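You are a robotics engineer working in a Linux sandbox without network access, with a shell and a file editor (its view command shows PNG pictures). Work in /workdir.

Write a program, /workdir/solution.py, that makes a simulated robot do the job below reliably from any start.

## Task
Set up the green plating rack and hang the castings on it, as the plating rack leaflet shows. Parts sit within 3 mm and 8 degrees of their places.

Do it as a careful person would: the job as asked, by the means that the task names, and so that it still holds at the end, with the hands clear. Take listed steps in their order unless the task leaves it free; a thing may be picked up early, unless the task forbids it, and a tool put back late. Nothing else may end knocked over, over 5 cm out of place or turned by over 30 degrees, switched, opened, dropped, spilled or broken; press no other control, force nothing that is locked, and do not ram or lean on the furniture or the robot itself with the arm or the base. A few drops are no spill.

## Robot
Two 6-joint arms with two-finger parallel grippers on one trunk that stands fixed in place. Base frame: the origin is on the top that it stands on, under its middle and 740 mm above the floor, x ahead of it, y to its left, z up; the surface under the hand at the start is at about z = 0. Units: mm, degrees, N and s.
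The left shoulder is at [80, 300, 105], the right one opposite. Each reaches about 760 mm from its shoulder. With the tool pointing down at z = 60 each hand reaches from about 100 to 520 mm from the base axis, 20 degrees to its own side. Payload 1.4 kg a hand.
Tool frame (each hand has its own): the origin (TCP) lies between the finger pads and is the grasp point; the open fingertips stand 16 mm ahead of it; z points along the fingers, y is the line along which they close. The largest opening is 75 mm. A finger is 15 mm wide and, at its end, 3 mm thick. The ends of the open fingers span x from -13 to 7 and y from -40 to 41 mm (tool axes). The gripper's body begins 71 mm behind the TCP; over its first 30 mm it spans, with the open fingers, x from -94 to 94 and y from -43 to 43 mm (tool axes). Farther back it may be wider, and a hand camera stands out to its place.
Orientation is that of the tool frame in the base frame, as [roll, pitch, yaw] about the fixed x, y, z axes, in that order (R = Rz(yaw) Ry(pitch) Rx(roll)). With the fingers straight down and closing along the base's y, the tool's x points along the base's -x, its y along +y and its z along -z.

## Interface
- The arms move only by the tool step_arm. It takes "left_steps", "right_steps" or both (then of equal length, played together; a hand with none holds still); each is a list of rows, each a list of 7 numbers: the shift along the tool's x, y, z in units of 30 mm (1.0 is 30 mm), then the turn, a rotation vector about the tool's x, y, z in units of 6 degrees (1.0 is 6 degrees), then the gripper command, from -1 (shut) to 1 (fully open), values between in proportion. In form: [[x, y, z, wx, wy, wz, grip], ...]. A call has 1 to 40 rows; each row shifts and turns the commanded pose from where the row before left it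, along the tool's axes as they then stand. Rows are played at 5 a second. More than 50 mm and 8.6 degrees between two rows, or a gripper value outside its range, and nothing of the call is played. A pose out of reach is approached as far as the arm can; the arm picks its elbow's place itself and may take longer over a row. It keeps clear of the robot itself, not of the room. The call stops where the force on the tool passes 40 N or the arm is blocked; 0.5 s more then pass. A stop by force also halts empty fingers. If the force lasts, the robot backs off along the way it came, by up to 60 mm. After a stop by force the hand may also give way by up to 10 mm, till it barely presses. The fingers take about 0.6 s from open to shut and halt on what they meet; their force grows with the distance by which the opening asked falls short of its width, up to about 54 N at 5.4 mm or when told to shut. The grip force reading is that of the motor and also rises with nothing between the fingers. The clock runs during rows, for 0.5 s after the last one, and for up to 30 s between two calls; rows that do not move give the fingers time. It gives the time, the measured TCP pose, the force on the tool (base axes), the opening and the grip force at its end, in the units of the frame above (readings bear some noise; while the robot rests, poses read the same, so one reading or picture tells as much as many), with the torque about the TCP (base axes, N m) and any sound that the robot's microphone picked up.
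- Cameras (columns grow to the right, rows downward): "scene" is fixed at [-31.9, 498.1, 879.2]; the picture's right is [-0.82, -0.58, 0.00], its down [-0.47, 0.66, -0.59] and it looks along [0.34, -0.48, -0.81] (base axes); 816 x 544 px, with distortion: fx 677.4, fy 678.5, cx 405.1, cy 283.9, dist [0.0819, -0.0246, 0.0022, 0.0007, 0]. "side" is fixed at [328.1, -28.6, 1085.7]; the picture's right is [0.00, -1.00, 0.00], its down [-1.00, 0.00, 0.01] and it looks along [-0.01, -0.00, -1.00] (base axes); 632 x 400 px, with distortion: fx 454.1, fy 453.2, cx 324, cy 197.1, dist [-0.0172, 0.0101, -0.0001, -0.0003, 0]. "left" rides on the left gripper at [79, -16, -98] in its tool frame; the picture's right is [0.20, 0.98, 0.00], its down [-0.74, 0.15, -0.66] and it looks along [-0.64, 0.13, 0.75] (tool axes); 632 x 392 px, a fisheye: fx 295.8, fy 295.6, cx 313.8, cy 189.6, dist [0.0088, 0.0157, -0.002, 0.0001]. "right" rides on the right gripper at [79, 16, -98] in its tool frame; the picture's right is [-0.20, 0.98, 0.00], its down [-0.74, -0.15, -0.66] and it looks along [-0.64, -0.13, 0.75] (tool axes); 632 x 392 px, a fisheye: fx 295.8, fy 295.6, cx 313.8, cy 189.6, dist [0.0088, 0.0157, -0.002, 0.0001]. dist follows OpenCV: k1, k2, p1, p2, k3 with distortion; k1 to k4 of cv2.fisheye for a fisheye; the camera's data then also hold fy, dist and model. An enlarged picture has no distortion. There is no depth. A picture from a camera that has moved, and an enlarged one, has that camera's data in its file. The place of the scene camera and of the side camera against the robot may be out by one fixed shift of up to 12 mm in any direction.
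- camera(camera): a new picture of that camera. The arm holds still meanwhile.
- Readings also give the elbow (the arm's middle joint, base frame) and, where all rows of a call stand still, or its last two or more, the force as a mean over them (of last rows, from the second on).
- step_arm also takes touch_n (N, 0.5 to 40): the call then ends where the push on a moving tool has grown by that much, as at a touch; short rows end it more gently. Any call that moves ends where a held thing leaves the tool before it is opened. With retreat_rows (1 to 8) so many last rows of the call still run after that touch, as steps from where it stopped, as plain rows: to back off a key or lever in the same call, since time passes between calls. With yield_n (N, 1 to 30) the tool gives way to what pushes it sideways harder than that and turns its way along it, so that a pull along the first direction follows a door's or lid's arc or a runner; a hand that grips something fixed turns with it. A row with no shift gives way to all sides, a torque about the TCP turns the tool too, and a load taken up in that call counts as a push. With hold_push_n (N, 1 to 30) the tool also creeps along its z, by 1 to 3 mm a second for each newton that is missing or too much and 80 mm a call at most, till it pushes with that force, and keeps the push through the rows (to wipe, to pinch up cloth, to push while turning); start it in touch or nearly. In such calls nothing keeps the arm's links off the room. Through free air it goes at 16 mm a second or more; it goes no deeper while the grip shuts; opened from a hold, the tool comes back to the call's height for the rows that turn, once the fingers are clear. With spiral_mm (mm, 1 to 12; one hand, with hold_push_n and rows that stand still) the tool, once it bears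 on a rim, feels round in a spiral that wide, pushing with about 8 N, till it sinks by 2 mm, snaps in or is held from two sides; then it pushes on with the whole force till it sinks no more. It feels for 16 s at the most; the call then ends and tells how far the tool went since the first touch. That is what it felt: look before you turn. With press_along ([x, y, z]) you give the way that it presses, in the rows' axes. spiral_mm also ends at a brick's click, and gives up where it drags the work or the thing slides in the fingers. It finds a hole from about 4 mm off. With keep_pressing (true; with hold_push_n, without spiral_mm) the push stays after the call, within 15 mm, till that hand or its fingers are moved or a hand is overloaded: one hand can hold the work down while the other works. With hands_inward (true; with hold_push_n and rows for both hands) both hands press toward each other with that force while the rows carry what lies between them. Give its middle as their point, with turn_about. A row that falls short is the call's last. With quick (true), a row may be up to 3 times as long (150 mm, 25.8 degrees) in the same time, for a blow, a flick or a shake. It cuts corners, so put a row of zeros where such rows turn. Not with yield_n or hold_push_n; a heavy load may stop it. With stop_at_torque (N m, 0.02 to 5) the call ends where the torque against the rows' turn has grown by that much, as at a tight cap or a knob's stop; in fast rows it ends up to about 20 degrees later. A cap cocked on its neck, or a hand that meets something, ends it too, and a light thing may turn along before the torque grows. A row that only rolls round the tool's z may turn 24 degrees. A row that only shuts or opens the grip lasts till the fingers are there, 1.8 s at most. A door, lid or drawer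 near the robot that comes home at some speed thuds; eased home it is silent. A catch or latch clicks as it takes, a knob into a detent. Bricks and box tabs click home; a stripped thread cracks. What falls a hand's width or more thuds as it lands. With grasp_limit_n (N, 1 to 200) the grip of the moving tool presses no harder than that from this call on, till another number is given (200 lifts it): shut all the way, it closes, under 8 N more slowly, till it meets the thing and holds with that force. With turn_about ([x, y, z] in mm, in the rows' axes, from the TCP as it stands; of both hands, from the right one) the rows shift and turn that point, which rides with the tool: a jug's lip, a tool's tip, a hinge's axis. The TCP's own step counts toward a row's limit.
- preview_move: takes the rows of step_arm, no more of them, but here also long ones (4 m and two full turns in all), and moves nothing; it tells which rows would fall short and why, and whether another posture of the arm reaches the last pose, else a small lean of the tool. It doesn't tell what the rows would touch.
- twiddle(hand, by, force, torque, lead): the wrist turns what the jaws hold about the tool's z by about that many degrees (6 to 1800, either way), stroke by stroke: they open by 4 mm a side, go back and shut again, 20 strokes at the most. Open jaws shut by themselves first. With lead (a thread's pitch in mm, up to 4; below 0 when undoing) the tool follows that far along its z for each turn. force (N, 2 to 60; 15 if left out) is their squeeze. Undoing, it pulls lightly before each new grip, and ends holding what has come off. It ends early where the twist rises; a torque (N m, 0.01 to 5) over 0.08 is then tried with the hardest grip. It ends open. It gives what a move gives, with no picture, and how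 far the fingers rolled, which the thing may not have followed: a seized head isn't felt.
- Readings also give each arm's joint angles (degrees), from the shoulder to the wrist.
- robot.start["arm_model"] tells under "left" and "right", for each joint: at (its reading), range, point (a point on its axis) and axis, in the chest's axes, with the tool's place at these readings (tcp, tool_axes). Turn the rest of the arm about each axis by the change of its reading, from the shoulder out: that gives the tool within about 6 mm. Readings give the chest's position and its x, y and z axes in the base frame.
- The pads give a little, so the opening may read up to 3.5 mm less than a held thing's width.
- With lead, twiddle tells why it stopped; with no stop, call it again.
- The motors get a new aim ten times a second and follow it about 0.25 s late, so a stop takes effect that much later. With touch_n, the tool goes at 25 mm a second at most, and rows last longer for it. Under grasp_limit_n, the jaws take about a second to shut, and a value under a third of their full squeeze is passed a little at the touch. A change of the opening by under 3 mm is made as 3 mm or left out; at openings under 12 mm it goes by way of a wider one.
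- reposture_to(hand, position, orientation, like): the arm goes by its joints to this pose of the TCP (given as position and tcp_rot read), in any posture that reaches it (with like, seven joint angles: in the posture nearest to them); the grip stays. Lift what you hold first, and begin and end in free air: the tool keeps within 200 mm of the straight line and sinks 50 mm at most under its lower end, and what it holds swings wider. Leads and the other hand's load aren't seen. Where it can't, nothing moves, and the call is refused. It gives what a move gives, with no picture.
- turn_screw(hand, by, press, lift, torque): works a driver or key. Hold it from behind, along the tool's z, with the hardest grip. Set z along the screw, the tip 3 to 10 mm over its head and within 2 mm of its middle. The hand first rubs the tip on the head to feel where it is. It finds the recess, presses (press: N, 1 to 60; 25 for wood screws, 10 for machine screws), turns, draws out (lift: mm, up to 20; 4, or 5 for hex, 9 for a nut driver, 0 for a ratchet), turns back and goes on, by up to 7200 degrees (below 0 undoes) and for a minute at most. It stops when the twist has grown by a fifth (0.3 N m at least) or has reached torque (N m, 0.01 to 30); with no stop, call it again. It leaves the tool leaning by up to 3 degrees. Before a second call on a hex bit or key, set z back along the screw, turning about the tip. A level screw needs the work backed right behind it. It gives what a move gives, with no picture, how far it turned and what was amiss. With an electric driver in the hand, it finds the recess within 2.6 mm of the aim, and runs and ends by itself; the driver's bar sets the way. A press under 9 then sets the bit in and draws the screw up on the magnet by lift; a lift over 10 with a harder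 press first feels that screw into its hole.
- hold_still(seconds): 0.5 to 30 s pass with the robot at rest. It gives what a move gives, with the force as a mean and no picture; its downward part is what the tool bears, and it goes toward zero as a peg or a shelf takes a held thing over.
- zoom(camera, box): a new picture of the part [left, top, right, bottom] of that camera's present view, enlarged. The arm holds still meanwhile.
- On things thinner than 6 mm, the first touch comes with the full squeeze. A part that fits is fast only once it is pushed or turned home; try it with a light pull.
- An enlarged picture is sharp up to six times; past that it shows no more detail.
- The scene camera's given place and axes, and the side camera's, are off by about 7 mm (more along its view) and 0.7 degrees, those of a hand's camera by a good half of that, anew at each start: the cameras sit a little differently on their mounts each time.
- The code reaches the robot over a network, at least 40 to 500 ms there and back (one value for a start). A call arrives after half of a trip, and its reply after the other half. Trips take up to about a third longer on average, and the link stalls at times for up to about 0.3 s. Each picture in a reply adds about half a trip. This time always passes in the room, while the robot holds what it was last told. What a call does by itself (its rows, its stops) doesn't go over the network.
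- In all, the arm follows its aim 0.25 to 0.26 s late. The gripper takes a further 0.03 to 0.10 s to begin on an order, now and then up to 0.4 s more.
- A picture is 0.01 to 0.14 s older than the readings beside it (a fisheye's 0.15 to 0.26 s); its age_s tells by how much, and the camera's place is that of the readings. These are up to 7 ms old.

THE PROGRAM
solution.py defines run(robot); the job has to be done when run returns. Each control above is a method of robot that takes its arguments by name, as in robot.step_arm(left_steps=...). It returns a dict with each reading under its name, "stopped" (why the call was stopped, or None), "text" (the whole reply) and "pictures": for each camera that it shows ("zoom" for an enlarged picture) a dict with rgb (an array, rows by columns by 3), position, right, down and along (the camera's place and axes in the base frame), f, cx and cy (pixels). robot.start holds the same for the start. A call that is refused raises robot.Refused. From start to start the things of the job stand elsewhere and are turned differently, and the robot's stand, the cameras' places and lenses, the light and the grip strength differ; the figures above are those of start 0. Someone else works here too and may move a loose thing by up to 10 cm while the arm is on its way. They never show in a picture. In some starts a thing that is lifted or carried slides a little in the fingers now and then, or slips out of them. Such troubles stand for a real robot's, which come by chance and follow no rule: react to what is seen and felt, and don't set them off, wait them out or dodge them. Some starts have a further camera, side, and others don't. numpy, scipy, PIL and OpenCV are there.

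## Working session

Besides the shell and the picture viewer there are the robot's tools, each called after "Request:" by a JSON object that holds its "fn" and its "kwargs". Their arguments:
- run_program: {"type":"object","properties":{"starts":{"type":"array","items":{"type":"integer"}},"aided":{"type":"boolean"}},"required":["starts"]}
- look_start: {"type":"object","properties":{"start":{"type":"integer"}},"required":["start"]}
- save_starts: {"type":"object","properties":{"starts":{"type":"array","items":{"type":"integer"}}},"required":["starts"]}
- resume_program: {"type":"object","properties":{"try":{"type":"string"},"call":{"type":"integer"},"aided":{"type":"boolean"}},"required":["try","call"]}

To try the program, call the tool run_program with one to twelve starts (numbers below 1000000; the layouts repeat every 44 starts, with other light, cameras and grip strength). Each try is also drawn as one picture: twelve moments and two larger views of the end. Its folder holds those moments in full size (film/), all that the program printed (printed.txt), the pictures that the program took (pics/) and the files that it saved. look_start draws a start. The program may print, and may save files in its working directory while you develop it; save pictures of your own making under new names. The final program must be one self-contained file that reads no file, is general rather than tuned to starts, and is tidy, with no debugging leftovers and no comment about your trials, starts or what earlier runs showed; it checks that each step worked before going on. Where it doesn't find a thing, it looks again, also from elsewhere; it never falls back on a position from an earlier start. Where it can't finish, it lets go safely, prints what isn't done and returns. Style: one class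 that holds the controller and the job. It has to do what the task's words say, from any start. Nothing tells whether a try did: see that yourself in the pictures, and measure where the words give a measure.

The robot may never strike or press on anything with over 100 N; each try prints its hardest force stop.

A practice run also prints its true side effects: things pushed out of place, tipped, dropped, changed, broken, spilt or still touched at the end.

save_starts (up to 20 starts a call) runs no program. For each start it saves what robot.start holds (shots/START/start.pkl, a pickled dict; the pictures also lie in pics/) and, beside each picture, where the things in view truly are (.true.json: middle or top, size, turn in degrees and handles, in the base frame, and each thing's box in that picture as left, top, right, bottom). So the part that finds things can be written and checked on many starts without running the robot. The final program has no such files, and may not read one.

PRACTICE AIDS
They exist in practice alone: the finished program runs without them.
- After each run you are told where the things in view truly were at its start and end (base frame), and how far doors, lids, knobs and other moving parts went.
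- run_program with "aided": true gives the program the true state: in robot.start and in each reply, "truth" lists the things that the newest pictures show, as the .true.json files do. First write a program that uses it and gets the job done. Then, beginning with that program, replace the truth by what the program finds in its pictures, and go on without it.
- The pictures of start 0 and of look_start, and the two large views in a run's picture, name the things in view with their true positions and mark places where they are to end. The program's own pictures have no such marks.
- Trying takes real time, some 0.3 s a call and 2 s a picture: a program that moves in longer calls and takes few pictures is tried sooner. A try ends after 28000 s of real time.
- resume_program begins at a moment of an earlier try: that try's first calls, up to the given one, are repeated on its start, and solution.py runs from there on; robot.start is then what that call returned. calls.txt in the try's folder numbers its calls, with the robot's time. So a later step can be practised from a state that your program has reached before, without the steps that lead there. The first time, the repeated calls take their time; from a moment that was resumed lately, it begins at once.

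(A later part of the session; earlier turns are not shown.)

```bash
cd /workdir && sed -n 270,529p src/p3.py
```

```text
        gain = arm.lag_cov @ terms.T @ weight
        arm.lag = arm.lag + gain @ surprise / max(1, np.sqrt(surprise @ weight @ surprise / 15))
        arm.lag_cov -= gain @ terms @ arm.lag_cov

    def play_rows(self, arm, aims, **options):
        poses = [chain(arm.side, q)[-1] for q in [arm.aim] + aims]
        rows = [[*map(float, twist(inv(a) @ b) / [30, 30, 30, 6, 6, 6]), arm.grip / 37.5 - 1]
                for a, b in zip(poses, poses[1:])]
        for first in range(0, len(rows), 40):
            reply = self.robot.step_arm(**{arm.name + '_steps': rows[first:first + 40]}, **options)
            self.read(reply)
            arm.aim = aims[first:first + 40][-1]
            halted = reply['stopped'] or 'short' in reply['text']
            if halted and 'left the tool' not in reply['text'] or 'leant' in reply['text']:
                arm.bumps.append(arm.q)
            if halted:
                arm.in_step, self.busy = False, None
                if 'other arm' in reply['text']:
                    self.arm_room = min(self.arm_room + 8, 54)
                if "robot's body" in reply['text']:
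                    arm.body_room = min(arm.body_room + 6, 30)
                raise Setback(f"the {arm.name} arm stopped: {reply['stopped'] or 'a row fell short'}")

    def drive(self, arm, path, pace=30., free=True):
        """Moves smoothly through these joint readings, by up to `pace` mm a row, aiming ahead by the joints' lag."""
        self.get_in_step(arm)
        aims, lengths, q, play, slack = [arm.aim], [0.], arm.q, arm.play, self.errors[arm.part][12:18]
        for target in path:
            change = target - q - slack * play
            way = np.sign(change) * (abs(change) > .6 * LEAST_STEP)
            before, q, play = q, np.where(way, target - slack * way, q), np.where(way, way, play)
            taut = before + self.lag(arm, before, .7 * way)
            aims.append(np.where(way * (aims[-1] - taut) > 0, aims[-1], taut))
            aim, least = q + self.lag(arm, q, way), aims[-1] + np.clip(q - before, -.4, .4) * .7
            aims.append(np.clip(np.where(way * (least - aim) > 0, least, aim), LOWEST, HIGHEST))
        for a, b in zip(aims, aims[1:]):
            poses = [chain(arm.side, q)[-1] for q in np.linspace(a, b, 7)]
            steps = np.array([twist(inv(c) @ d) for c, d in zip(poses, poses[1:])]) * [1, 1, 1, 5, 5, 5]
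            lengths.append(lengths[-1] + 6 * norm(steps.reshape(-1, 3), axis=1).max() + 1e-6)
        times = np.linspace(0, 1, 4 + int(1.5 * lengths[-1] / pace))[1:]
        along = lengths[-1] * np.r_[times ** 2 * (3 - 2 * times), 1]
        self.play_rows(arm, list(np.array([np.interp(along, lengths, column) for column in np.transpose(aims)]).T))
        self.learn_lag(arm, free * way * (way * (arm.q - before) > .25))

    def glide(self, arm, poses, pace=8., free=True):
        """Moves the tool through these poses in straight lines."""
        here, path = self.tool_pose(arm), []
        for pose in poses:
            change = twist(inv(here) @ pose)
            shares = np.linspace(0, 1, 2 + int(max(norm(change[:3]) / 30, norm(change[3:]) / 6)))[1:]
            path += [self.solve(arm, here @ frame(*share * change)) for share in shares]
            here = pose
        if leeway(np.array(path)).min() < -1:
            raise Setback(f'out of reach of the {arm.name} arm')
        self.drive(arm, path, pace, free)

    def settle(self, arm, target, about, tolerance, free=True):
        """Nudges the fewest joints until the tool is at `target`, within a tolerance given in the frame `about`."""
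        rider, tolerance, misses = inv(target) @ about, np.array(tolerance, float), [np.inf] * 3
        for _ in range(6 if free else 3):
            here = self.tool_pose(arm) @ rider
            miss = twist(inv(here) @ about) / tolerance
            misses.append(norm(miss))
            if abs(miss).max() < 1 or misses[-1] > .9 * misses[-4 if free else -3]:
                return
            rows = np.kron(np.eye(2), here[:3, :3].T) @ jacobian(chain(arm.side, arm.q), here[:3, 3])
            rows /= tolerance[:, None]
            choices, noise = [(miss @ miss, np.zeros(6))], self.lag_terms(arm, arm.q, np.zeros(6))[1]
            for used in list(itertools.product((False, True), repeat=6))[1:]:
                step = np.linalg.lstsq(rows * used, miss, rcond=None)[0] * used
                step = np.sign(step) * np.maximum(abs(step), LEAST_STEP)
                scatter = np.sum(rows * used @ noise * rows * used)
                choices.append((np.sum((miss - rows @ step) ** 2) + .6 * scatter, step))
            step = min(choices, key=lambda choice: choice[0])[1]
            if not step.any():
                return
            self.drive(arm, [arm.q + self.errors[arm.part][12:18] * arm.play + step], 5., free)

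    def set_grip(self, arm, opening):
        self.get_in_step(arm)
        arm.grip = float(np.clip(opening, 0, 75))
        self.play_rows(arm, [arm.aim] * 3)

    def get_in_step(self, arm, afresh=False):
        """Gives the arm a command that is known exactly, since rows only count from the last one and drift."""
        if arm.in_step and not afresh:
            return
        aim, doubt = np.clip(arm.q, LOWEST + .5, HIGHEST - .5), 0.
        pose = chain(arm.side, aim)[-1]
        turned = Rotation.from_matrix(pose[:3, :3]).as_euler('xyz', degrees=True)
        try:
            self.read(self.robot.reposture_to(hand=arm.name, position=pose[:3, 3].tolist(),
                                              orientation=turned.tolist(), like=arm.told))
        except self.robot.Refused:
            if arm.in_step:
                return
            doubt = 6.
        arm.aim, arm.in_step, arm.lag = aim, True, np.r_[arm.lag[:-3], 0, 0, 0]
        arm.lag_cov[-3:], arm.lag_cov[:, -3:] = 0, 0
        arm.lag_cov[-3:, -3:] = doubt ** 2 * np.eye(3)

    # ------------------------------------------------------------ keeping clear

    def body_balls(self, arm, q, tool, opening, first_link=10):
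        hand = hand_balls(arm.side, round(opening))
        return np.vstack([np.c_[apply(tool, hand[:, :3]), hand[:, 3]], link_balls(chain(arm.side, q))[first_link:]])

    def other(self, arm):
        return self.arms[arm.side > 0]

    def robot_balls(self, arms):
        """Balls that cover the mast and, with the room that the robot keeps around them, these arms as they stand."""
        balls = np.vstack([np.zeros((0, 4))]
                          + [self.body_balls(arm, arm.q, self.tool_pose(arm), 75, 0) for arm in arms])
        balls[balls[:, 3] < 1, 3] = 20
        return np.vstack([MAST, balls[balls[:, 3] > 6] + [0, 0, 0, self.arm_room]])

    def body_gap(self, arm, q):
        """The distance from the open hand to its upper arm, to the feet of arms and mast, and to former stops."""
        frames = chain(arm.side, q)
        hand, own = self.body_balls(arm, q, frames[-1], 75, -5), np.vstack([link_balls(frames)[:10], MAST[:4], FEET])
        return min([(cdist(hand[:, :3], own[:, :3]) - hand[:, 3:] - own[:, 3]).min()]
                   + [norm((q - bump) * REACH) / 2 - 10 for bump in arm.bumps])

    def clutter_gap(self, balls, cautious):
        """The distance to things that are not the job's.  They are taken to slope, or to be sheer if `cautious`."""
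        depth, tall = self.clutter_depth[map_cells(balls)], self.clutter_tall[map_cells(balls)]
        above = np.where(tall, balls[:, 2] - 330 if cautious else (balls[:, 2] - 12 - 1.45 * depth) / 1.76, np.inf)
        return (np.maximum(-depth, np.minimum(above, balls[:, 2] - 22)) - balls[:, 3]).min()

    def gaps(self, balls, others, ignored=(), enough=10., cautious=False):
        """The distances from these balls to the table, the walls, the clutter, the balls `others` and each thing."""
        sides = (-balls[:, :2] @ self.walls[:, :2].T - self.walls[:, 2]).min(1, initial=1e3) - .6 * balls[:, 3]
        low, high = (balls[:, :3] - balls[:, 3:]).min(0), (balls[:, :3] + balls[:, 3:]).max(0)
        others = others[box_distance(others[:, :3] - (low + high) / 2, (high - low) / 2) < others[:, 3] + enough]
        gaps = [(balls[:, 2] - balls[:, 3]).min(), (sides - balls[:, 3]).min(),
                *(self.clutter_gap(balls, sheer) for sheer in range(1 + cautious)),
                (cdist(balls[:, :3], others[:, :3]) - balls[:, 3:] - others[:, 3]).min(initial=enough)]
        for thing in self.things:
            shape = SHAPES[thing.kind]
            middle, size = apply(thing.pose, shape.middle), abs(thing.pose[:3, :3]) @ shape.half + 25
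            near = (middle + size > low).all() and (middle - size < high).all() and all(thing is not x for x in ignored)
            gaps.append(gap_to(shape, thing.pose, balls, enough) if near else enough)
        return np.minimum(enough, gaps)

    def gap(self, *arguments, **options):
        return self.gaps(*arguments, **options).min()

    def gaps_at(self, arm, q, others, cautious):
        """The same for an arm and its load at the joint readings q, and its hand's distance to the robot's body."""
        tool = self.tool_pose(arm, q)
        balls = self.body_balls(arm, q, tool, max(arm.grip, arm.opening))
        if arm.held:
            load = SHAPES[arm.held.kind].balls
            balls = np.vstack([balls, np.c_[apply(tool @ arm.hold, load[:, :3]), load[:, 3]]])
        return np.r_[self.gaps(balls, others, [arm.held], 16., cautious),
                     min(16., self.body_gap(arm, q) + 10 - arm.body_room)]

    def route(self, arm, goal, margin, cautious=False):
        """Joint readings that lead to the goal clear of everything, or None."""
        others = self.robot_balls([self.other(arm)])
        ends = [arm.q, goal]
        end_gaps = [self.gaps_at(arm, q, others, cautious) for q in ends]
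        rng = np.random.default_rng(len(self.tries))
        nodes = ends + [q + [0, -lift, fold, 0, 0, 0] for q in ends for lift in (7, 15, 28) for fold in (-10, 0, 18)]
        nodes += [q + [swing, -lift, 0, 0, 0, 0] for q in ends for swing, lift in itertools.product((-6, 6), (3, 20))]
        nodes += [np.r_[q[0], PARKED[1:4] + [0, -raised, 0], q[4:] * roll] for q in ends for raised in (0, 25)
                  for roll in (0, 1)]
        nodes += [arm.q + (goal - arm.q) * share + rng.normal([0, -15, -5, 0, 0, 0], [12, 14, 18, 15, 12, 15])
                  for share in np.linspace(0, 1, 40)]
        nodes += [self.solve(arm, frame(*shift) @ self.tool_pose(arm, q) @ frame(z=-out))
                  for q in ends for *shift, out in ESCAPES]
        nodes += arm.came_by

        def has_room(q):
            needed = np.min([gaps - 2 + norm((q - end) * REACH) / 8 for gaps, end in zip(end_gaps, ends)], 0)
            needed = np.minimum(needed, margin if cautious else np.minimum(2 + needed / 4, margin))
            return (self.gaps_at(arm, q, others, cautious) >= needed).all()

        spare = min(3, leeway(np.array(ends)).min() - .1)
        nodes = np.array(ends + [q for q in nodes[2:] if leeway(q) > spare and q[1] > PARKED[1] - 8 and has_room(q)])
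        lengths = cdist(nodes * REACH, nodes * REACH) + 25
        cleared = set()

        def is_clear(a, b):
            if all(map(has_room, rng.permutation(np.linspace(nodes[a], nodes[b], 2 + int(lengths[a, b] / 18))[1:-1]))):
                cleared.add((a, b))
            else:
                lengths[a, b] = lengths[b, a] = np.inf
            return (a, b) in cleared

        for _ in range(250):
            following, path = dijkstra(lengths, indices=1, return_predecessors=True)[1], [0]
            if following[0] < 0:
                break
            while path[-1] != 1:
                path.append(following[path[-1]])
            if all(leg in cleared or is_clear(*leg) for leg in zip(path, path[1:])):
                return list(nodes[path[1:]])
        return None

    def travel(self, arm, goal, grip=None, insist=True):
        """Goes to these joint readings by a clear way; if it insists, the other arm has to swing out of that."""
        if leeway(goal) < 0:
            raise Setback(f'out of reach of the {arm.name} arm')
        arm.grip = arm.grip if grip is None else float(grip)
        path = self.route(arm, goal, 13, True) or self.route(arm, goal, 9)
        if not path and insist:
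            self.attempt(self.park, self.other(arm), -50 * arm.side, None, False)
            path = self.route(arm, goal, 9) or self.route(arm, goal, 1)
        if not path:
            raise Setback(f'no clear way for the {arm.name} arm')
        arm.came_by = [arm.q] + path
        self.drive(arm, path, 24. if arm.held else 36.)

    @staticmethod
    def idle_swing(arm, rack):
        toward = rack[:2, 3] - np.multiply(JOINTS[0][0][:2], [1, arm.side])
        return np.degrees(np.arctan2(toward[1], toward[0])) + 42 * arm.side

    def stand_by(self, arm, postures, others=None, insist=True):
        """Brings an arm to the first of these postures for which there is room."""
        others = self.robot_balls([self.other(arm)]) if others is None else others
        goal = max(postures, key=lambda q: self.gaps_at(arm, q, others, True).min())
        if abs(goal - arm.q).max() > 4:
            self.travel(arm, goal, insist=insist)

    def park(self, arm, swing=None, others=None, insist=True):
        """Folds an arm up, facing as near to `swing` as there is room; by default away from the rack."""
        swing = self.idle_swing(arm, self.rack.pose) if swing is None else swing
        self.stand_by(arm, [PARKED + [swing + turn, 0, -raised, 0, 0, 0] for turn in sorted(range(-60, 61, 15), key=abs)
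                            for raised in (0, 25)], others, insist)

    def uncover(self, place):
        """Parks the arms where they hide from the fixed cameras the fewest seats of a rack at that place."""
        rays = np.vstack([np.linspace(camera[:3, 3], apply(place, seat.pose[:3, 3]), 40)
                          for camera in self.fixed.values() for seat in self.seats])
        postures = [PARKED + [swing, 30 * lean, -40 * lean, 0, 0, 0] for swing in range(-105, 106, 15)
                    for lean in range(3)]

        def cost(arm, q):
            balls = self.body_balls(arm, q, self.tool_pose(arm, q), 0, 0)
            hidden = (cdist(rays, balls[:, :3]) < balls[:, 3] + 20).reshape(len(rays) // 40, -1).any(1)
            return hidden.sum() + abs(q[0] - self.idle_swing(arm, place)) / 40 + q[1] / 15

        for arm in self.arms:
            self.attempt(self.stand_by, arm, sorted(postures, key=functools.partial(cost, arm)))

    def room_for(self, arm, tool):
        """The balls that the other arm has to keep clear of when this one goes to that pose."""
        return np.vstack([self.robot_balls([arm]),
                          self.body_balls(arm, self.solve(arm, tool), tool, 75) + [0, 0, 0, self.arm_room + 18]])

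    def make_way(self, arm, tool):
        """Parks the other arm unless it is idle and well clear of where this one is going."""
        idle, others = self.other(arm), self.room_for(arm, tool)
        if self.busy is not arm or self.gaps_at(idle, idle.q, others, False).min() < 15:
            self.park(idle, others=others)
        self.busy = arm
```

```bash
cd /workdir && for d in runs/0[3-6]*; do f=$d/printed.txt; [ -f $f ] || continue; n=$(grep -c -E "left the tool|has lost the" $f); nd=$(grep -c "not done" $f); if [ $n -gt 0 ]; then echo "$(basename $d | sed s/_start/./) slips=$n notdone=$nd $(grep -m1 'not done' $f | cut -c1-50)"; fi; done | column -c 200; ls runs | wc -l; ls runs | grep -c '^0[3-6]'
```

```text
233
169bash: column: command not found
```

```bash
cd /workdir && cat src/t.py 2>/dev/null || cat t.py; cat mk.sh; cat src/t8.py 2>/dev/null || cat t8.py; ls; ls src
```

```text
NOSIDE=False;MAXBAD=14;ATTEMPTS=10
def main(j):
    j.run()
#!/bin/bash
# mk.sh [test file] : dev build;  mk.sh final : clean build
cd /workdir
if [ "$1" = final ]; then cat src/p*.py > solution.py; else cat src/p*.py src/over.txt src/dbg.txt ${1:-t.py} > solution.py; fi
python3 -m py_compile solution.py && wc -l solution.py
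NOSIDE=False;MAXBAD=40;ATTEMPTS=5
def main(j):
    for n in j.fixed: j.overview(n)
    for a in j.arms: j.attempt(j.raise_arm,a)
    j.get_ready()
    j.complete(j.seats[:2])
    j.survey();plan=j.plan(j.seats[2]);arm=plan.arm
    j.pick(arm,plan.thing,plan.grasp);pose=plan.thing.pose.copy();j.lift(arm)
    j.set_down(arm,[frame(0,y)@pose@frame(z=-6,ry=90) for y in (0,-30,-60)]);j.recover()
    j.complete(j.seats[:3])
__pycache__
a1.py
a10.py
a100.py
a101.py
a102.py
a103.py
a104.py
a105.py
a106.py
a11.py
a12.py
a13.py
a14.py
a15.py
a16.py
a17.py
a18.py
a19.py
a2.py
a20.py
a21.py
a22.py
a23.py
a24.py
a25.py
a26.py
a27.py
a28.py
a29.py
a3.py
a30.py
a31.py
a32.py
a33.py
a34.py
a35.py
a36.py
a37.py
a38.py
a39.py
a4.py
a40.py
a41.py
a42.py
a43.py
a44.py
a45.py
a46.py
a47.py
a48.py
a49.py
a5.py
a50.py
a51.py
a52.py
a53.py
a54.py
a6.py
a7.py
a8.py
a9.py
a99.py
a99b.py
a99c.py
ba3.py
ba_rack.py
base1.py
chk.py
ck.py
dr.sh
dv.py
e1.py
e2.py
ed.py
fake.py
fing.pkl
fk.sh
hk.py
lg.sh
m.png
m1.png
m2.png
m3.png
mk.sh
mont.py
old
pics
probe1.py
pz.py
rack_ba2.pkl
runs
rv.pkl
rv.py
shots
sm.sh
solution.py
src
start0
t.py
t2.py
t3.py
t4.py
t5.py
t6.py
t7.py
t8.py
tg.py
tg2.py
tg3.py
tg4.py
tr.py
util.py
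v.py
vis0.py
w.sh
wrap.py
x.py
x2.py
dbg.txt
over.txt
p0.py
p1.py
p2.py
p3.py
p4.py
p5.py
```

```bash
cd /workdir && for d in runs/0[3-6]*; do f=$d/printed.txt; [ -f $f ] || continue; n=$(cat $d/*.txt | grep -v calls | grep -c -E "left the tool|has lost the"); nd=$(cat $d/*.txt | grep -c "not done"); if [ $n -gt 0 ]; then echo -n "$(basename $d | sed s/_start/./):$n/$nd  "; fi; done; echo; cat lg.sh; cat src/dbg.txt; cat src/over.txt; cat fk.sh; wc -l fake.py
```

```text
030.22:2/0  031.25:7/0  039.23:2/0  040.23:4/0  040.6:6/0  041.23:6/0  044.34:1/2  048.40:1/0  051.42:2/0  052.42:4/0  053.103:2/0  053.104:4/0  053.99:6/5  054.106:4/0  054.109:10/0  054.110:4/0  054.112:5/0  054.99:4/0  055.152:2/0  055.158:2/0  057.208:4/0  058.533:1/0  058.536:1/0  059.546:1/0  059.550:1/0  066.554:1/0  066.555:1/12  066.563:1/0  067.575:1/5  
#!/bin/bash
# compact log of a run
grep -vE "head pan, tilt: [^a-z]*\]$|text [a-z_]+ \['stops so far[^']*'\]$" /workdir/runs/$(printf %03d ${1%.*})_start$([[ $1 == *.* ]] && echo ${1#*.} || echo '*')/log.txt | sed -E "s/'stops so far[^']*', //; s/; the commanded pose is now the measured one//; s/ \(the readings are from after the stop\)//; s/hand out of reach, approached as far as the arm can//; s/\[ +/[/g; s/ +\]/]/g; s/ +/ /g; s/([ \[-])0\./\1./g; s/([0-9])\. /\1 /g; s/-?\. /0 /g; s/ [0-9]+s\/[0-9]+\]/]/; s/ v[0-9]+(left|right)//; s/sight_//; s/ sc / /; s/text step_arm/text/"

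# ---- development logging
import pickle,time,sys,traceback,os
np.set_printoptions(suppress=True,linewidth=200,precision=2)
LOG=open('log.txt','w');T0=time.time();D=Bag(near=0,tc=0,tm={},rack=None,n=0,calls=0,t=0,fits=[],obs=[],mv=[])
_print=print
def L(*a): _print(f'[{D.calls} {D.t:.0f}s/{time.time()-T0:.0f}]',*a,file=LOG,flush=True)
def print(*a): L('PRINT',*a,'CRASH '+traceback.format_exc() if isinstance(a[0],FAILED_MEASURES) else '')
class Spy:
    def __init__(s,r): s.r=r;s.start=r.start;s.Refused=r.Refused
    def __getattr__(s,n):
        def f(**k):
            t0=time.time();r=getattr(s.r,n)(**k);D.tm[n]=D.tm.get(n,0)+np.array([1,time.time()-t0]);D.calls+=1;D.t=r.get('t',D.t)
            for t in r.get('truth') or []:
                if 'frame' in t['name'] and D.rack and t!=D.rack: L('!! RACK MOVED',t['centre'],t['yaw'],t['tilt'])
            if r.get('truth'): D.tc=D.calls;D.truth=r['truth'];D.rack=next((t for t in D.truth if 'frame' in t['name']),D.rack)
            if n!='zoom':
                D.last=r;ex=[l for l in r['text'].split('\n') if not l.startswith(('left_','right_','t:','chest','left joints','right joints','every row','stops so far'))]
                if ex: L('  text',n,ex)
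            return r
        return f
_fit,_best=fit,best_fit
def rec(view,shape,r,hidden,guess,cov):
    who=next(n for i in range(2,9) if (n:=sys._getframe(i).f_code.co_name) not in('<genexpr>','tipped','likeliest','fit','best_fit'));k=next((k for k,s in [*SHAPES.items(),('cbar',CLOSE_UPS['bar'])] if s is shape),shape.colour);n=len(D.fits)
    L(f'  fit#{n} {who} {k} v{view.id}{view.name} sc {r.score:.2f} n{r.count}',twist(inv(guess)@r.pose) if cov is not None else np.r_[r.pose[:3,3],heading(r.pose)].round(1))
    D.fits.append(dict(v=view.id,kind=k,who=who,pose=r.pose,guess=guess,cov=cov,cam=view.pose.copy(),score=r.score,count=r.count,hidden=cv2.imencode('.png',hidden)[1]))
def fit(view,shape,guess,cov,hidden,*a,**k):
    r=_fit(view,shape,guess,cov,hidden,*a,**k)
    if 'start' not in k and sys._getframe(1).f_code.co_name!='remeasure': rec(view,shape,r,hidden,guess,cov)
    return r
def best_fit(view,shape,guesses,sig,hidden):
    r=_best(view,shape,guesses,sig,hidden);rec(view,shape,r,hidden,guesses,None);return r
def truly(seat):
    if not D.rack or seat.kind=='hook': return ''
    S=frame(*D.rack['centre'][:2],rz=D.rack['yaw']+90)@seat.pose@frame(-11*(seat.kind=='bar'))
    c=[np.r_[apply(inv(S),t['centre']),(t['yaw']-D.rack['yaw']+90)%180-90,t.get('tilt',0)] for t in D.truth if t['name'].endswith(seat.kind)]
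    return 'TRUE '+str(min(c,key=lambda e:norm(e[:3])).round(1)) if c else ''
class Dbg(PlatingRackJob):
    def take_view(s,*a):
        v=super().take_view(*a);v.id=D.n;D.n+=1
        D.obs.append(dict(name=v.name,jpg=cv2.imencode('.jpg',v.rgb,[1,90,cv2.IMWRITE_JPEG_SAMPLING_FACTOR,cv2.IMWRITE_JPEG_SAMPLING_FACTOR_444])[1],f=v.f,centre=v.centre,pose=v.pose,hidden=cv2.imencode('.png',v.hidden)[1],call=D.calls));return v
    def sight_rack(s,arm,*a):
        v=super().sight_rack(arm,*a);D.mv.append(('rack',arm.name,arm.q,arm.aim,arm.play,inv(s.rack.pose)@v.pose,arm.mount));L('  rack',s.errors[-3:],'trim',twist(arm.trim));return v
    def drive(s,arm,path,pace=30.,free=True):
        q0,a0=arm.q,arm.aim;super().drive(arm,path,pace,free);D.mv.append(('drive',arm.name,q0,a0,np.array(path),arm.aim,arm.q,pace,free))
    def settle(s,arm,target,about,tol,*a,**k):
        e=lambda:twist(inv(about)@s.tool_pose(arm)@inv(target)@about);e0=e();c=D.calls;super().settle(arm,target,about,tol,*a,**k);L('  settle',D.calls-c,e0.round(1),'->',e().round(1),'F',D.last[arm.name+'_force'])
    def plan(s,seat):
        p=super().plan(seat)
        if p: L('  ->',p.arm.name,p.thing.pose[:3,3].round(),'grasp',twist(p.grasp.pose).round(),'via',p.via is not None and (p.via[:3,3].round(),round(heading(p.via))),round(p.cost,1))
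        return p
    def inspect(s,arm,seat):
        super().inspect(arm,seat);seat.kind in RADIUS or not seat.thing or L('  MISS',seat.kind,(inv(seat.pose)@seat.thing.on_rack)[:3,3].round(1),np.round(s.seat_miss(seat),1),'yaw %.0f'%((heading(seat.thing.on_rack)+90)%180-90),truly(seat))
    def set_grip(s,arm,o): super().set_grip(arm,o);L('  grip',o,arm.opening,truly(D.seat) if o and s.busy and D.near else '')
    def bring(s,arm,p,*a,**k):
        r=super().bring(arm,p,*a,**k);D.near=1;D.lm=(s.held_miss(arm,p).round(1),truly(D.seat))
        if not r: L('  BLOCKED',*D.lm,'F',D.last[arm.name+'_force'])
        return r
    def touch_down(s,arm,t):
        r=super().touch_down(arm,t);L('  TOUCH %.1f'%r,twist(inv(t)@s.tool_pose(arm)).round(1),'F',D.last[arm.name+'_force']);return r
    def let_go(s,arm):
        if D.near: L('  before',*D.lm)
        super().let_go(arm)
    def remeasure(s,t,views):
        r=super().remeasure(t,views);t.sc=r.score
        for v in views: D.fits.append(dict(v=v.id,kind=t.kind,who='review',pose=r.pose,guess=t.pose,cov=None,cam=v.pose.copy(),score=r.score,count=r.count,hidden=cv2.imencode('.png',s.masked_for(v,t))[1]))
        return r
    def review(s):
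        super().review()
        if D.tc<D.calls-2: s.set_grip(s.arms[0],s.arms[0].grip)
        for t in s.seats:
            if t.thing and (t.kind==D.seat.kind or not s.is_done(t)): L('  REVIEW',t.kind,(inv(t.pose)@t.thing.on_rack)[:3,3].round(1),'%.0f'%s.seat_miss(t)[1],'yaw %.0f s%.2f'%((heading(t.thing.on_rack)+90)%180-90,t.thing.sc),truly(t))
    def sight_at_rack(s,arm,t,*a):
        r=super().sight_at_rack(arm,t,*a)
        if arm.held: L('  seen',r,(inv(D.seat.pose)@inv(s.rack.pose)@t.pose)[:3,3].round(1),truly(D.seat))
        return r
    def sight_part(s,arm,t,*a):
        r=super().sight_part(arm,t,*a);c=[x['centre']+[x['yaw'],x.get('tilt',0)] for x in getattr(D,'truth',[]) if x['name'].endswith(t.kind)]
        if c: L('  is',min(c,key=lambda x:norm(x[:3]-t.pose[:3,3])))
        return r
    def correct_arm(s,arm,a,b):
        t=s.tool_pose(arm);super().correct_arm(arm,a,b);L('  CORRECT',arm.name,b.round(),(b-a).round(1),(apply(s.tool_pose(arm)@inv(t),a)-a).round(1))
    def work_on(s,seat):
        D.seat=seat;D.near=0;super().work_on(seat)
    def recover(s):
        D.bad=getattr(D,'bad',0)+1
        if D.bad>MAXBAD or sum(len(a.bumps) for a in s.arms)>4: raise KeyError('enough')
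        super().recover()
    def dump(s):
        st={k:v for k,v in vars(s).items() if k not in('robot','lenses')}
        for v in s.overviews: v.cache={}
        for k in range(0,len(D.obs),200): pickle.dump(D.obs[k:k+200],open(f'obs{k:04d}.pkl','wb'))
        pickle.dump(dict(fits=D.fits,mv=D.mv,st=st,truth=getattr(D,'truth',None)),open('dbg.pkl','wb'))
def traced(name):
    f=getattr(Dbg,name)
    def g(s,*a,**k):
        L(name,*[getattr(x,'name',None) or getattr(x,'kind','') for x in a if isinstance(x,Bag)])
        try: return f(s,*a,**k)
        except Setback as e: L('!!',name,e);raise
    setattr(Dbg,name,g)
for n in('find_rack','calibrate_arm','survey','travel','pick','seat_part','set_down','recover','plan','inspect','turn_hook','take_out','shift_casting','review','look_closer'):
    if hasattr(Dbg,n): traced(n)
def run(robot):
    if NOSIDE: robot.start['pictures'].pop('side',None)
    j=Dbg(Spy(robot))
    try: main(j)
    except Exception: L(traceback.format_exc());_print(traceback.format_exc()[-90:])
    finally: L('TIME',D.tm);j.dump();sys.stdout.write(' '.join(f'{s.kind[0]}{"%.1f/%.0f"%j.seat_miss(s) if s.thing else "-"}' for s in j.seats))
def over(v,items,size=420,crop=True,hidden=None,txt=''):
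    hd=v.hidden if hidden is None else hidden
    U=[outline(v,s,T,hd)[1] for s,T in items];h,w=v.rgb.shape[:2];lo=np.zeros(2);n=max(h,w)
    if crop and items:
        a=np.clip(project(v,apply(items[0][1],items[0][0].hulls.reshape(-1,3))),0,[w,h]);n=min(n,np.ptp(a,axis=0).max()*1.35+16);lo=(a.min(0)+a.max(0)-n)/2
    z=size/n;g=(255*(v.rgb[...,::-1]/255.)**.7).astype(np.uint8);g[...,0][hd>0]=g[...,0][hd>0]*.7+60
    im=cv2.warpAffine(g,np.array([[z,0,-z*lo[0]],[0,z,-z*lo[1]]]),(size,size if crop and items else int(h*z)),flags=cv2.INTER_CUBIC)
    for u in U:
        for x in u: cv2.circle(im,tuple(((x-lo)*z*8).round().astype(int)),6,(255,0,255),-1,16,3)
    cv2.putText(im,txt,(2,12),0,.42,(0,255,255));return im
def tile(ims,n):
    h=max(i.shape[0] for i in ims);w=max(i.shape[1] for i in ims);M=np.zeros((h*((len(ims)+n-1)//n),w*n,3),np.uint8)
    for k,i in enumerate(ims): M[k//n*h:k//n*h+i.shape[0],k%n*w:k%n*w+i.shape[1]]=i
    return M
#!/bin/bash
export OMP_NUM_THREADS=1; echo $@ | tr ' ' '\n' | xargs -P2 -n1 python3 fake.py > /tmp/f1 2>&1; grep -c " ok " /tmp/f1; sed -E 's/via [a-z]( x[0-9])?(, )?//g' /tmp/f1 | grep -vE "ok [0-9]+s (T h( x2)?)?(, )?$" | cut -c1-200
91 fake.py
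```

```bash
cd /workdir; grep -l "RACK MOVED" runs/*/log.txt | head -20 | tr '\n' ' '; for f in $(grep -l "RACK MOVED" runs/*/log.txt); do grep "RACK MOVED" $f | sed -n '1p;$p' | tr '\n' ' ' | cut -c1-170; echo; done | tail -20; cat runs/066_start555/printed.txt | sort | uniq -c
```

```text
runs/019_start0/log.txt runs/019_start4/log.txt runs/021_start3/log.txt runs/021_start4/log.txt runs/021_start5/log.txt runs/021_start7/log.txt runs/024_start3/log.txt runs/024_start7/log.txt runs/025_start5/log.txt runs/026_start3/log.txt runs/029_start10/log.txt runs/029_start13/log.txt runs/029_start15/log.txt runs/029_start19/log.txt runs/030_start26/log.txt runs/031_start25/log.txt runs/037_start23/log.txt runs/038_start7/log.txt runs/040_start4/log.txt runs/041_start23/log.txt [624 1208s/1540] !! RACK MOVED [330.0, 105.0, 108.0] -91.0 0 [624 1208s/1540] !! RACK MOVED [330.0, 105.0, 108.0] -91.0 0 

[1273 3045s/3805] !! RACK MOVED [381.0, -274.0, 108.0] -91.0 0 [1273 3045s/3805] !! RACK MOVED [381.0, -274.0, 108.0] -91.0 0 

[661 1577s/1858] !! RACK MOVED [388.0, 82.0, 108.0] -93.0 0 [661 1577s/1858] !! RACK MOVED [388.0, 82.0, 108.0] -93.0 0 

[19 41s/35] !! RACK MOVED [374.0, 79.0, 108.0] -91.0 0 [19 41s/35] !! RACK MOVED [374.0, 79.0, 108.0] -91.0 0 

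[125 271s/245] !! RACK MOVED [348.0, 76.0, 108.0] -91.0 0 [125 271s/245] !! RACK MOVED [348.0, 76.0, 108.0] -91.0 0 

[37 96s/74] !! RACK MOVED [411.0, -219.0, 108.0] -90.0 0 [37 96s/74] !! RACK MOVED [411.0, -219.0, 108.0] -90.0 0 

[860 1023s/1603] !! RACK MOVED [404.0, 55.0, 108.0] -95.0 0 [860 1023s/1603] !! RACK MOVED [404.0, 55.0, 108.0] -95.0 0 

[33 77s/103] !! RACK MOVED [301.0, 87.0, 108.0] -80.0 0 [33 77s/103] !! RACK MOVED [301.0, 87.0, 108.0] -80.0 0 

[13 31s/27] !! RACK MOVED [374.0, 31.0, 108.0] -90.0 0 [13 31s/27] !! RACK MOVED [374.0, 31.0, 108.0] -90.0 0 

[597 1597s/1703] !! RACK MOVED [381.0, 77.0, 108.0] -90.0 0 [618 1654s/1786] !! RACK MOVED [381.0, 78.0, 108.0] -90.0 0 

     12 no large hoop can be taken
     12 no medium hoop can be taken
     12 no ring can be taken
      4 not done: a large hoop is missing from the rack
      4 not done: a medium hoop is missing from the rack
      4 not done: a ring is missing from the rack
      2 the bar does not go into its seat
      1 the right arm stopped: stopped in row 14 (right hand): the held thing left the tool; the commanded pose is now the measured one
```

View /workdir/runs/066_start555/film.png

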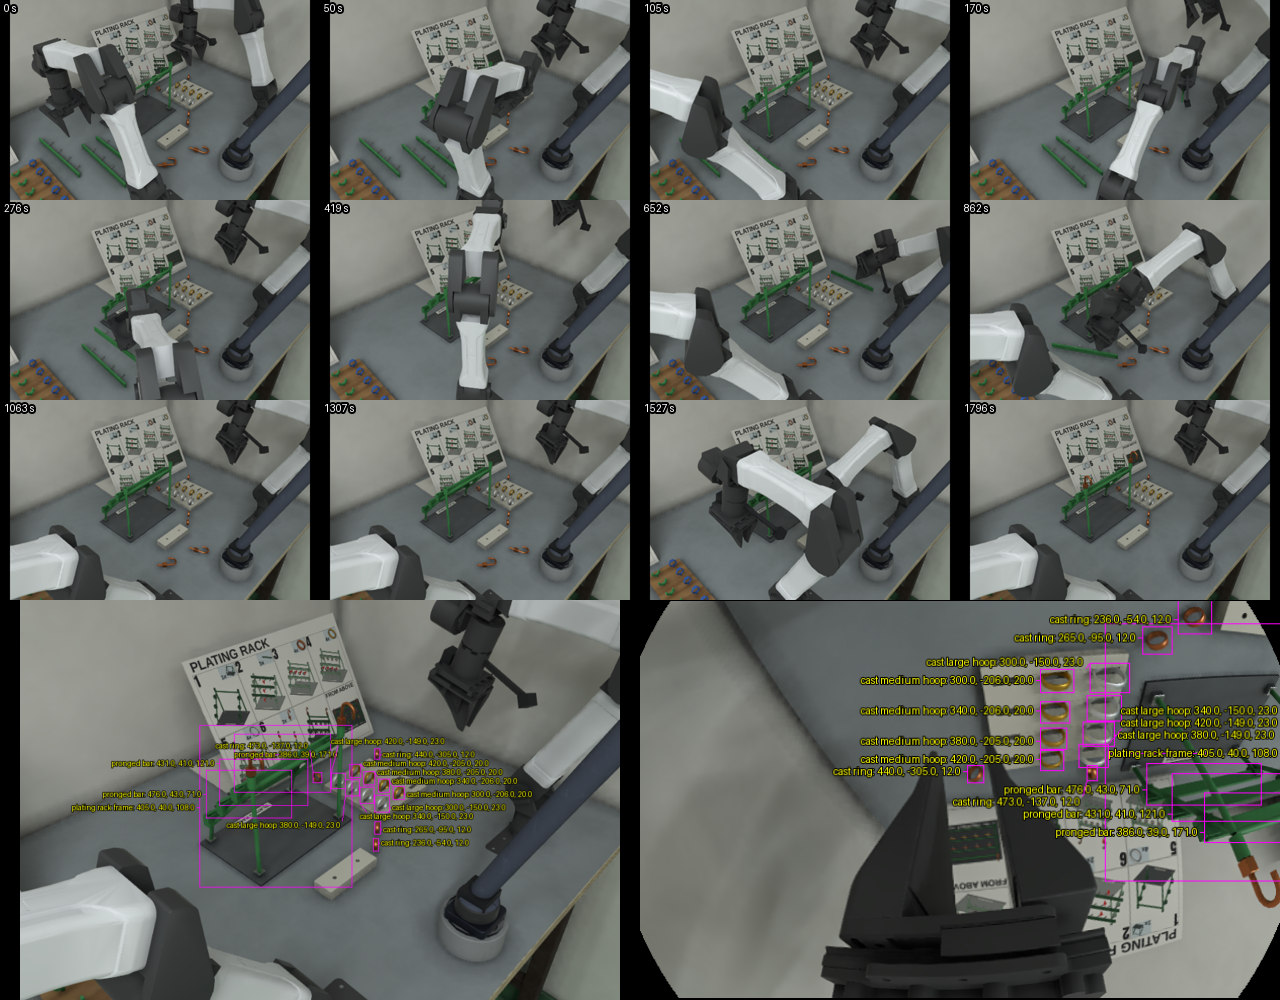

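```bash
cd /workdir && ls -t a*.py | head -8; grep -l "27" a1??.py a9?*.py a5?.py; cat fake.py
```

```text
a106.py
a105.py
a104.py
a103.py
a102.py
a101.py
a100.py
a99c.py
a102.py
a105.py
a53.py
"""fake.py start[m]... : planning-only run on a saved layout (m: co-worker moves rack/tray)"""
from v import *
import dv
OUT=[]
dv.print=lambda *a:OUT.append(' '.join(map(str,a)))
class Rb:
    class Refused(Exception): pass
class Fake(PlatingRackJob):
    def drive(s,arm,path,pace=30.,free=True): arm.q=np.clip(path[-1],LOWEST,HIGHEST);arm.opening=arm.width if arm.held else arm.grip;s.n+=1;s.carry_along()
    def settle(s,arm,t,*a): s.drive(arm,[s.solve(arm,t)])
    def set_grip(s,arm,o): arm.grip=arm.opening=o
    def get_in_step(s,*a,**k): pass
    def holds_well(s,arm): return True
    def sight_part(s,arm,t,near,d):
        if d: t.pose=frame(*s.rng.normal(0,[1.5,1.5,0]))@t.pose
        return True
    def sight_held(s,*a): s.carry_along()
    def sight_rack(s,*a): s.carry_along()
    def lift(s,arm):
        super().lift(arm)
        if arm.held.kind in RADIUS: arm.hold=frame(*s.rng.normal(0,[1.5,0,1.5]))@arm.hold
    def sight_at_rack(s,arm,t,*a): s.carry_along();return True
    def touch_down(s,arm,t): s.glide(arm,[t]);OUT.append('via '+arm.held.kind[0]);return 0
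    def survey(s): s.in_doubt=False;s.uncover(s.rack.pose)
    def review(s): s.uncover(s.rack.pose)
    def plan(s,seat):
        t=time.time();p=super().plan(seat)
        if p and p.cost>=TIGHT: OUT.append('T '+seat.kind[0])
        if time.time()-t>25: OUT.append('slow '+seat.kind[0])
        if not p and s.daring>=6: pickle.dump((vars(s)|{'robot':0},seat),open(f'/tmp/fk{s.tag}.pkl','wb'));raise KeyError(f'NOPLAN {[x is seat for x in s.seats].index(True)}')
        return p
    def hang_casting(s,arm,place):
        if arm.held.kind[0]=='l' and abs(place[1,3])>50:
            t=place@inv(arm.hold);P=hand_shape(36.).edges;P=np.c_[apply(t,P[:,:3]),P[:,12]]
            d=next((d for d in range(8) if min(gap_to(SHAPES['frame'],np.eye(4),P+[d,0,z,0],9) for z in (1,5,10))<.5),9)
            if d<4: OUT.append(f'{arm.name[0]}{place[1,3]:.0f} roll{np.degrees(np.arcsin(t[2,1])):.0f} d{d}')
        return super().hang_casting(arm,place)
    def recover(s):
        s.bad+=1
        if s.bad>7: pickle.dump((vars(s)|{'robot':0},None),open(f'/tmp/fk{s.tag}.pkl','wb'));raise KeyError('BAD')
        super().recover()
def state(tag):
    j=object.__new__(Fake);st,seat=pickle.load(open(f'/tmp/fk{tag}.pkl','rb'));vars(j).update(st);j.robot=Rb();return j,seat
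def make(tag):
    n=int(tag.rstrip('mnf'));r=Rb();r.start=pickle.load(open(f'shots/{n}/start.pkl','rb'));j=Fake(r);j.tag=tag;j.n=j.bad=0;j.rng=g=np.random.default_rng([n,*map(ord,tag)]);T={}
    for p in glob.glob(f'shots/{n}/**/*.true.json',recursive=True):
        J=json.load(open(p))
        for t in (J if isinstance(J,list) else J['things']): T[t['name'],tuple(t['centre'])]=t
    for t in T.values():
        k=next(k for k in('frame',*PARTS) if t['name'].endswith(k));P=frame(*t['centre'],rz=t['yaw']+90)
        if k=='frame': j.errors[-3:]=*P[:2,3],heading(P);j.things.insert(0,j.rack)
        else: j.note(k,P@frame(11*(k=='bar'),ry=90*(k=='ring' and P[2,3]<6)))
    j.carry_along();m=np.mean([t.pose[:3,3] for t in j.loose('medium hoop')],0);l=np.mean([t.pose[:3,3] for t in j.loose('large hoop')],0)
    j.note('tray',frame(*m[:2],rz=np.degrees(np.arctan2(*(l-m)[1::-1]))-90)@frame(0,3.8));H=[]
    for name in j.fixed:
        p=j.lenses[name];K=np.array([[p['f'],0,p['cx']],[0,p['fy'],p['cy']],[0,0,1]]);v=mkview(dict(p,rgb=cv2.undistort(p['rgb'],K,np.array(p['dist']))));v.name=name;v.hidden=j.robot_mask(v)
        f=fit(v,SHAPES['frame'],j.rack.pose,spread([8,8,10,.6,.6,.6],inv(j.rack.pose)@v.pose),v.hidden);v.pose=j.rack.pose@inv(f.pose)@v.pose
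        v.bare,v.taken,v.plain=table_and_clutter(v);v.known=v.hidden.copy();j.overviews.append(v)
    j.map_clutter()
    for v in j.overviews:
        for b in j.warm_blobs(v):
            if j.missing('hook') and 45<b.length<80 and b.width<45 and j.clutter_at(b.middle)<22 and b.middle[1]<330:
                f=j.identify(v,'hook',b)
                if f.score>.6: j.note('hook',frame(z=6.5-f.pose[2,3])@f.pose)
    j.map_clutter()
    def free(t,P,m):
        b=SHAPES[t.kind].balls[:,:3] if t.kind!='frame' else SHAPES['tray'].balls[:,:3]*[85/80,125/76,1];b=np.c_[apply(P,b)[:,:2],np.full((len(b),2),m)];return j.gap(b,MAST,[t],0.)>=0
    while j.missing('hook'):
        P=frame(*g.uniform([110,-330],[450,100]),rz=g.uniform(0,360))@resting('hook')[g.integers(2)]
        if free(Bag(kind='hook'),P,12): j.note('hook',P)
    t={'m':j.rack,'n':j.loose('tray')[0]}.get(tag[-1])
    for _ in range(300*bool(t)):
        a=g.uniform(0,6.3);P=frame(*g.uniform(30,80)*np.array([np.cos(a),np.sin(a)]))@t.pose@frame(rz=g.uniform(-8,8))
        if free(t,P,5):
            t.pose=P;j.errors[-3:]=*j.rack.pose[:2,3],heading(j.rack.pose);j.open_table|=ndimage.binary_dilation(j.open_table,iterations=6);break
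    for k in RADIUS if tag[-1]=='f' else ():
        t=j.loose(k)[0]
        while 1:
            P=frame(*g.uniform([170,-230],[400,100]),3.5,ry=90)
            if free(t,P,4): t.pose=P;break
    j.open_table|=(j.clutter_depth<-12)&((MAP_CELLS[...,:2]@j.walls[:,:2].T+j.walls[:,2]<-12).all(-1))&ndimage.binary_dilation(j.open_table,iterations=12)
    for a in j.arms: j.errors[a.part][:6]=g.normal(0,1.7,6);a.q=PARKED.copy()
    return j
if __name__=='__main__':
  for tag in sys.argv[1:]:
    t0=time.time();j=make(tag);OUT.clear();r='ok'
    try:
        for k in range(5): j.complete([s for s in j.seats if s.kind in PARTS[:k+1]])
        if not all(j.is_done(s) for s in j.seats): r='UNDONE'
    except KeyError as e: r=e
    sys.stdout.write(f"{tag} {j.errors[-3:].round().astype(int).tolist()} {r} {time.time()-t0:.0f}s "+', '.join(o.replace('the ','')+(f' x{OUT.count(o)}' if OUT.count(o)>1 else '') for o in dict.fromkeys(OUT))+'\n');sys.stdout.flush()
```

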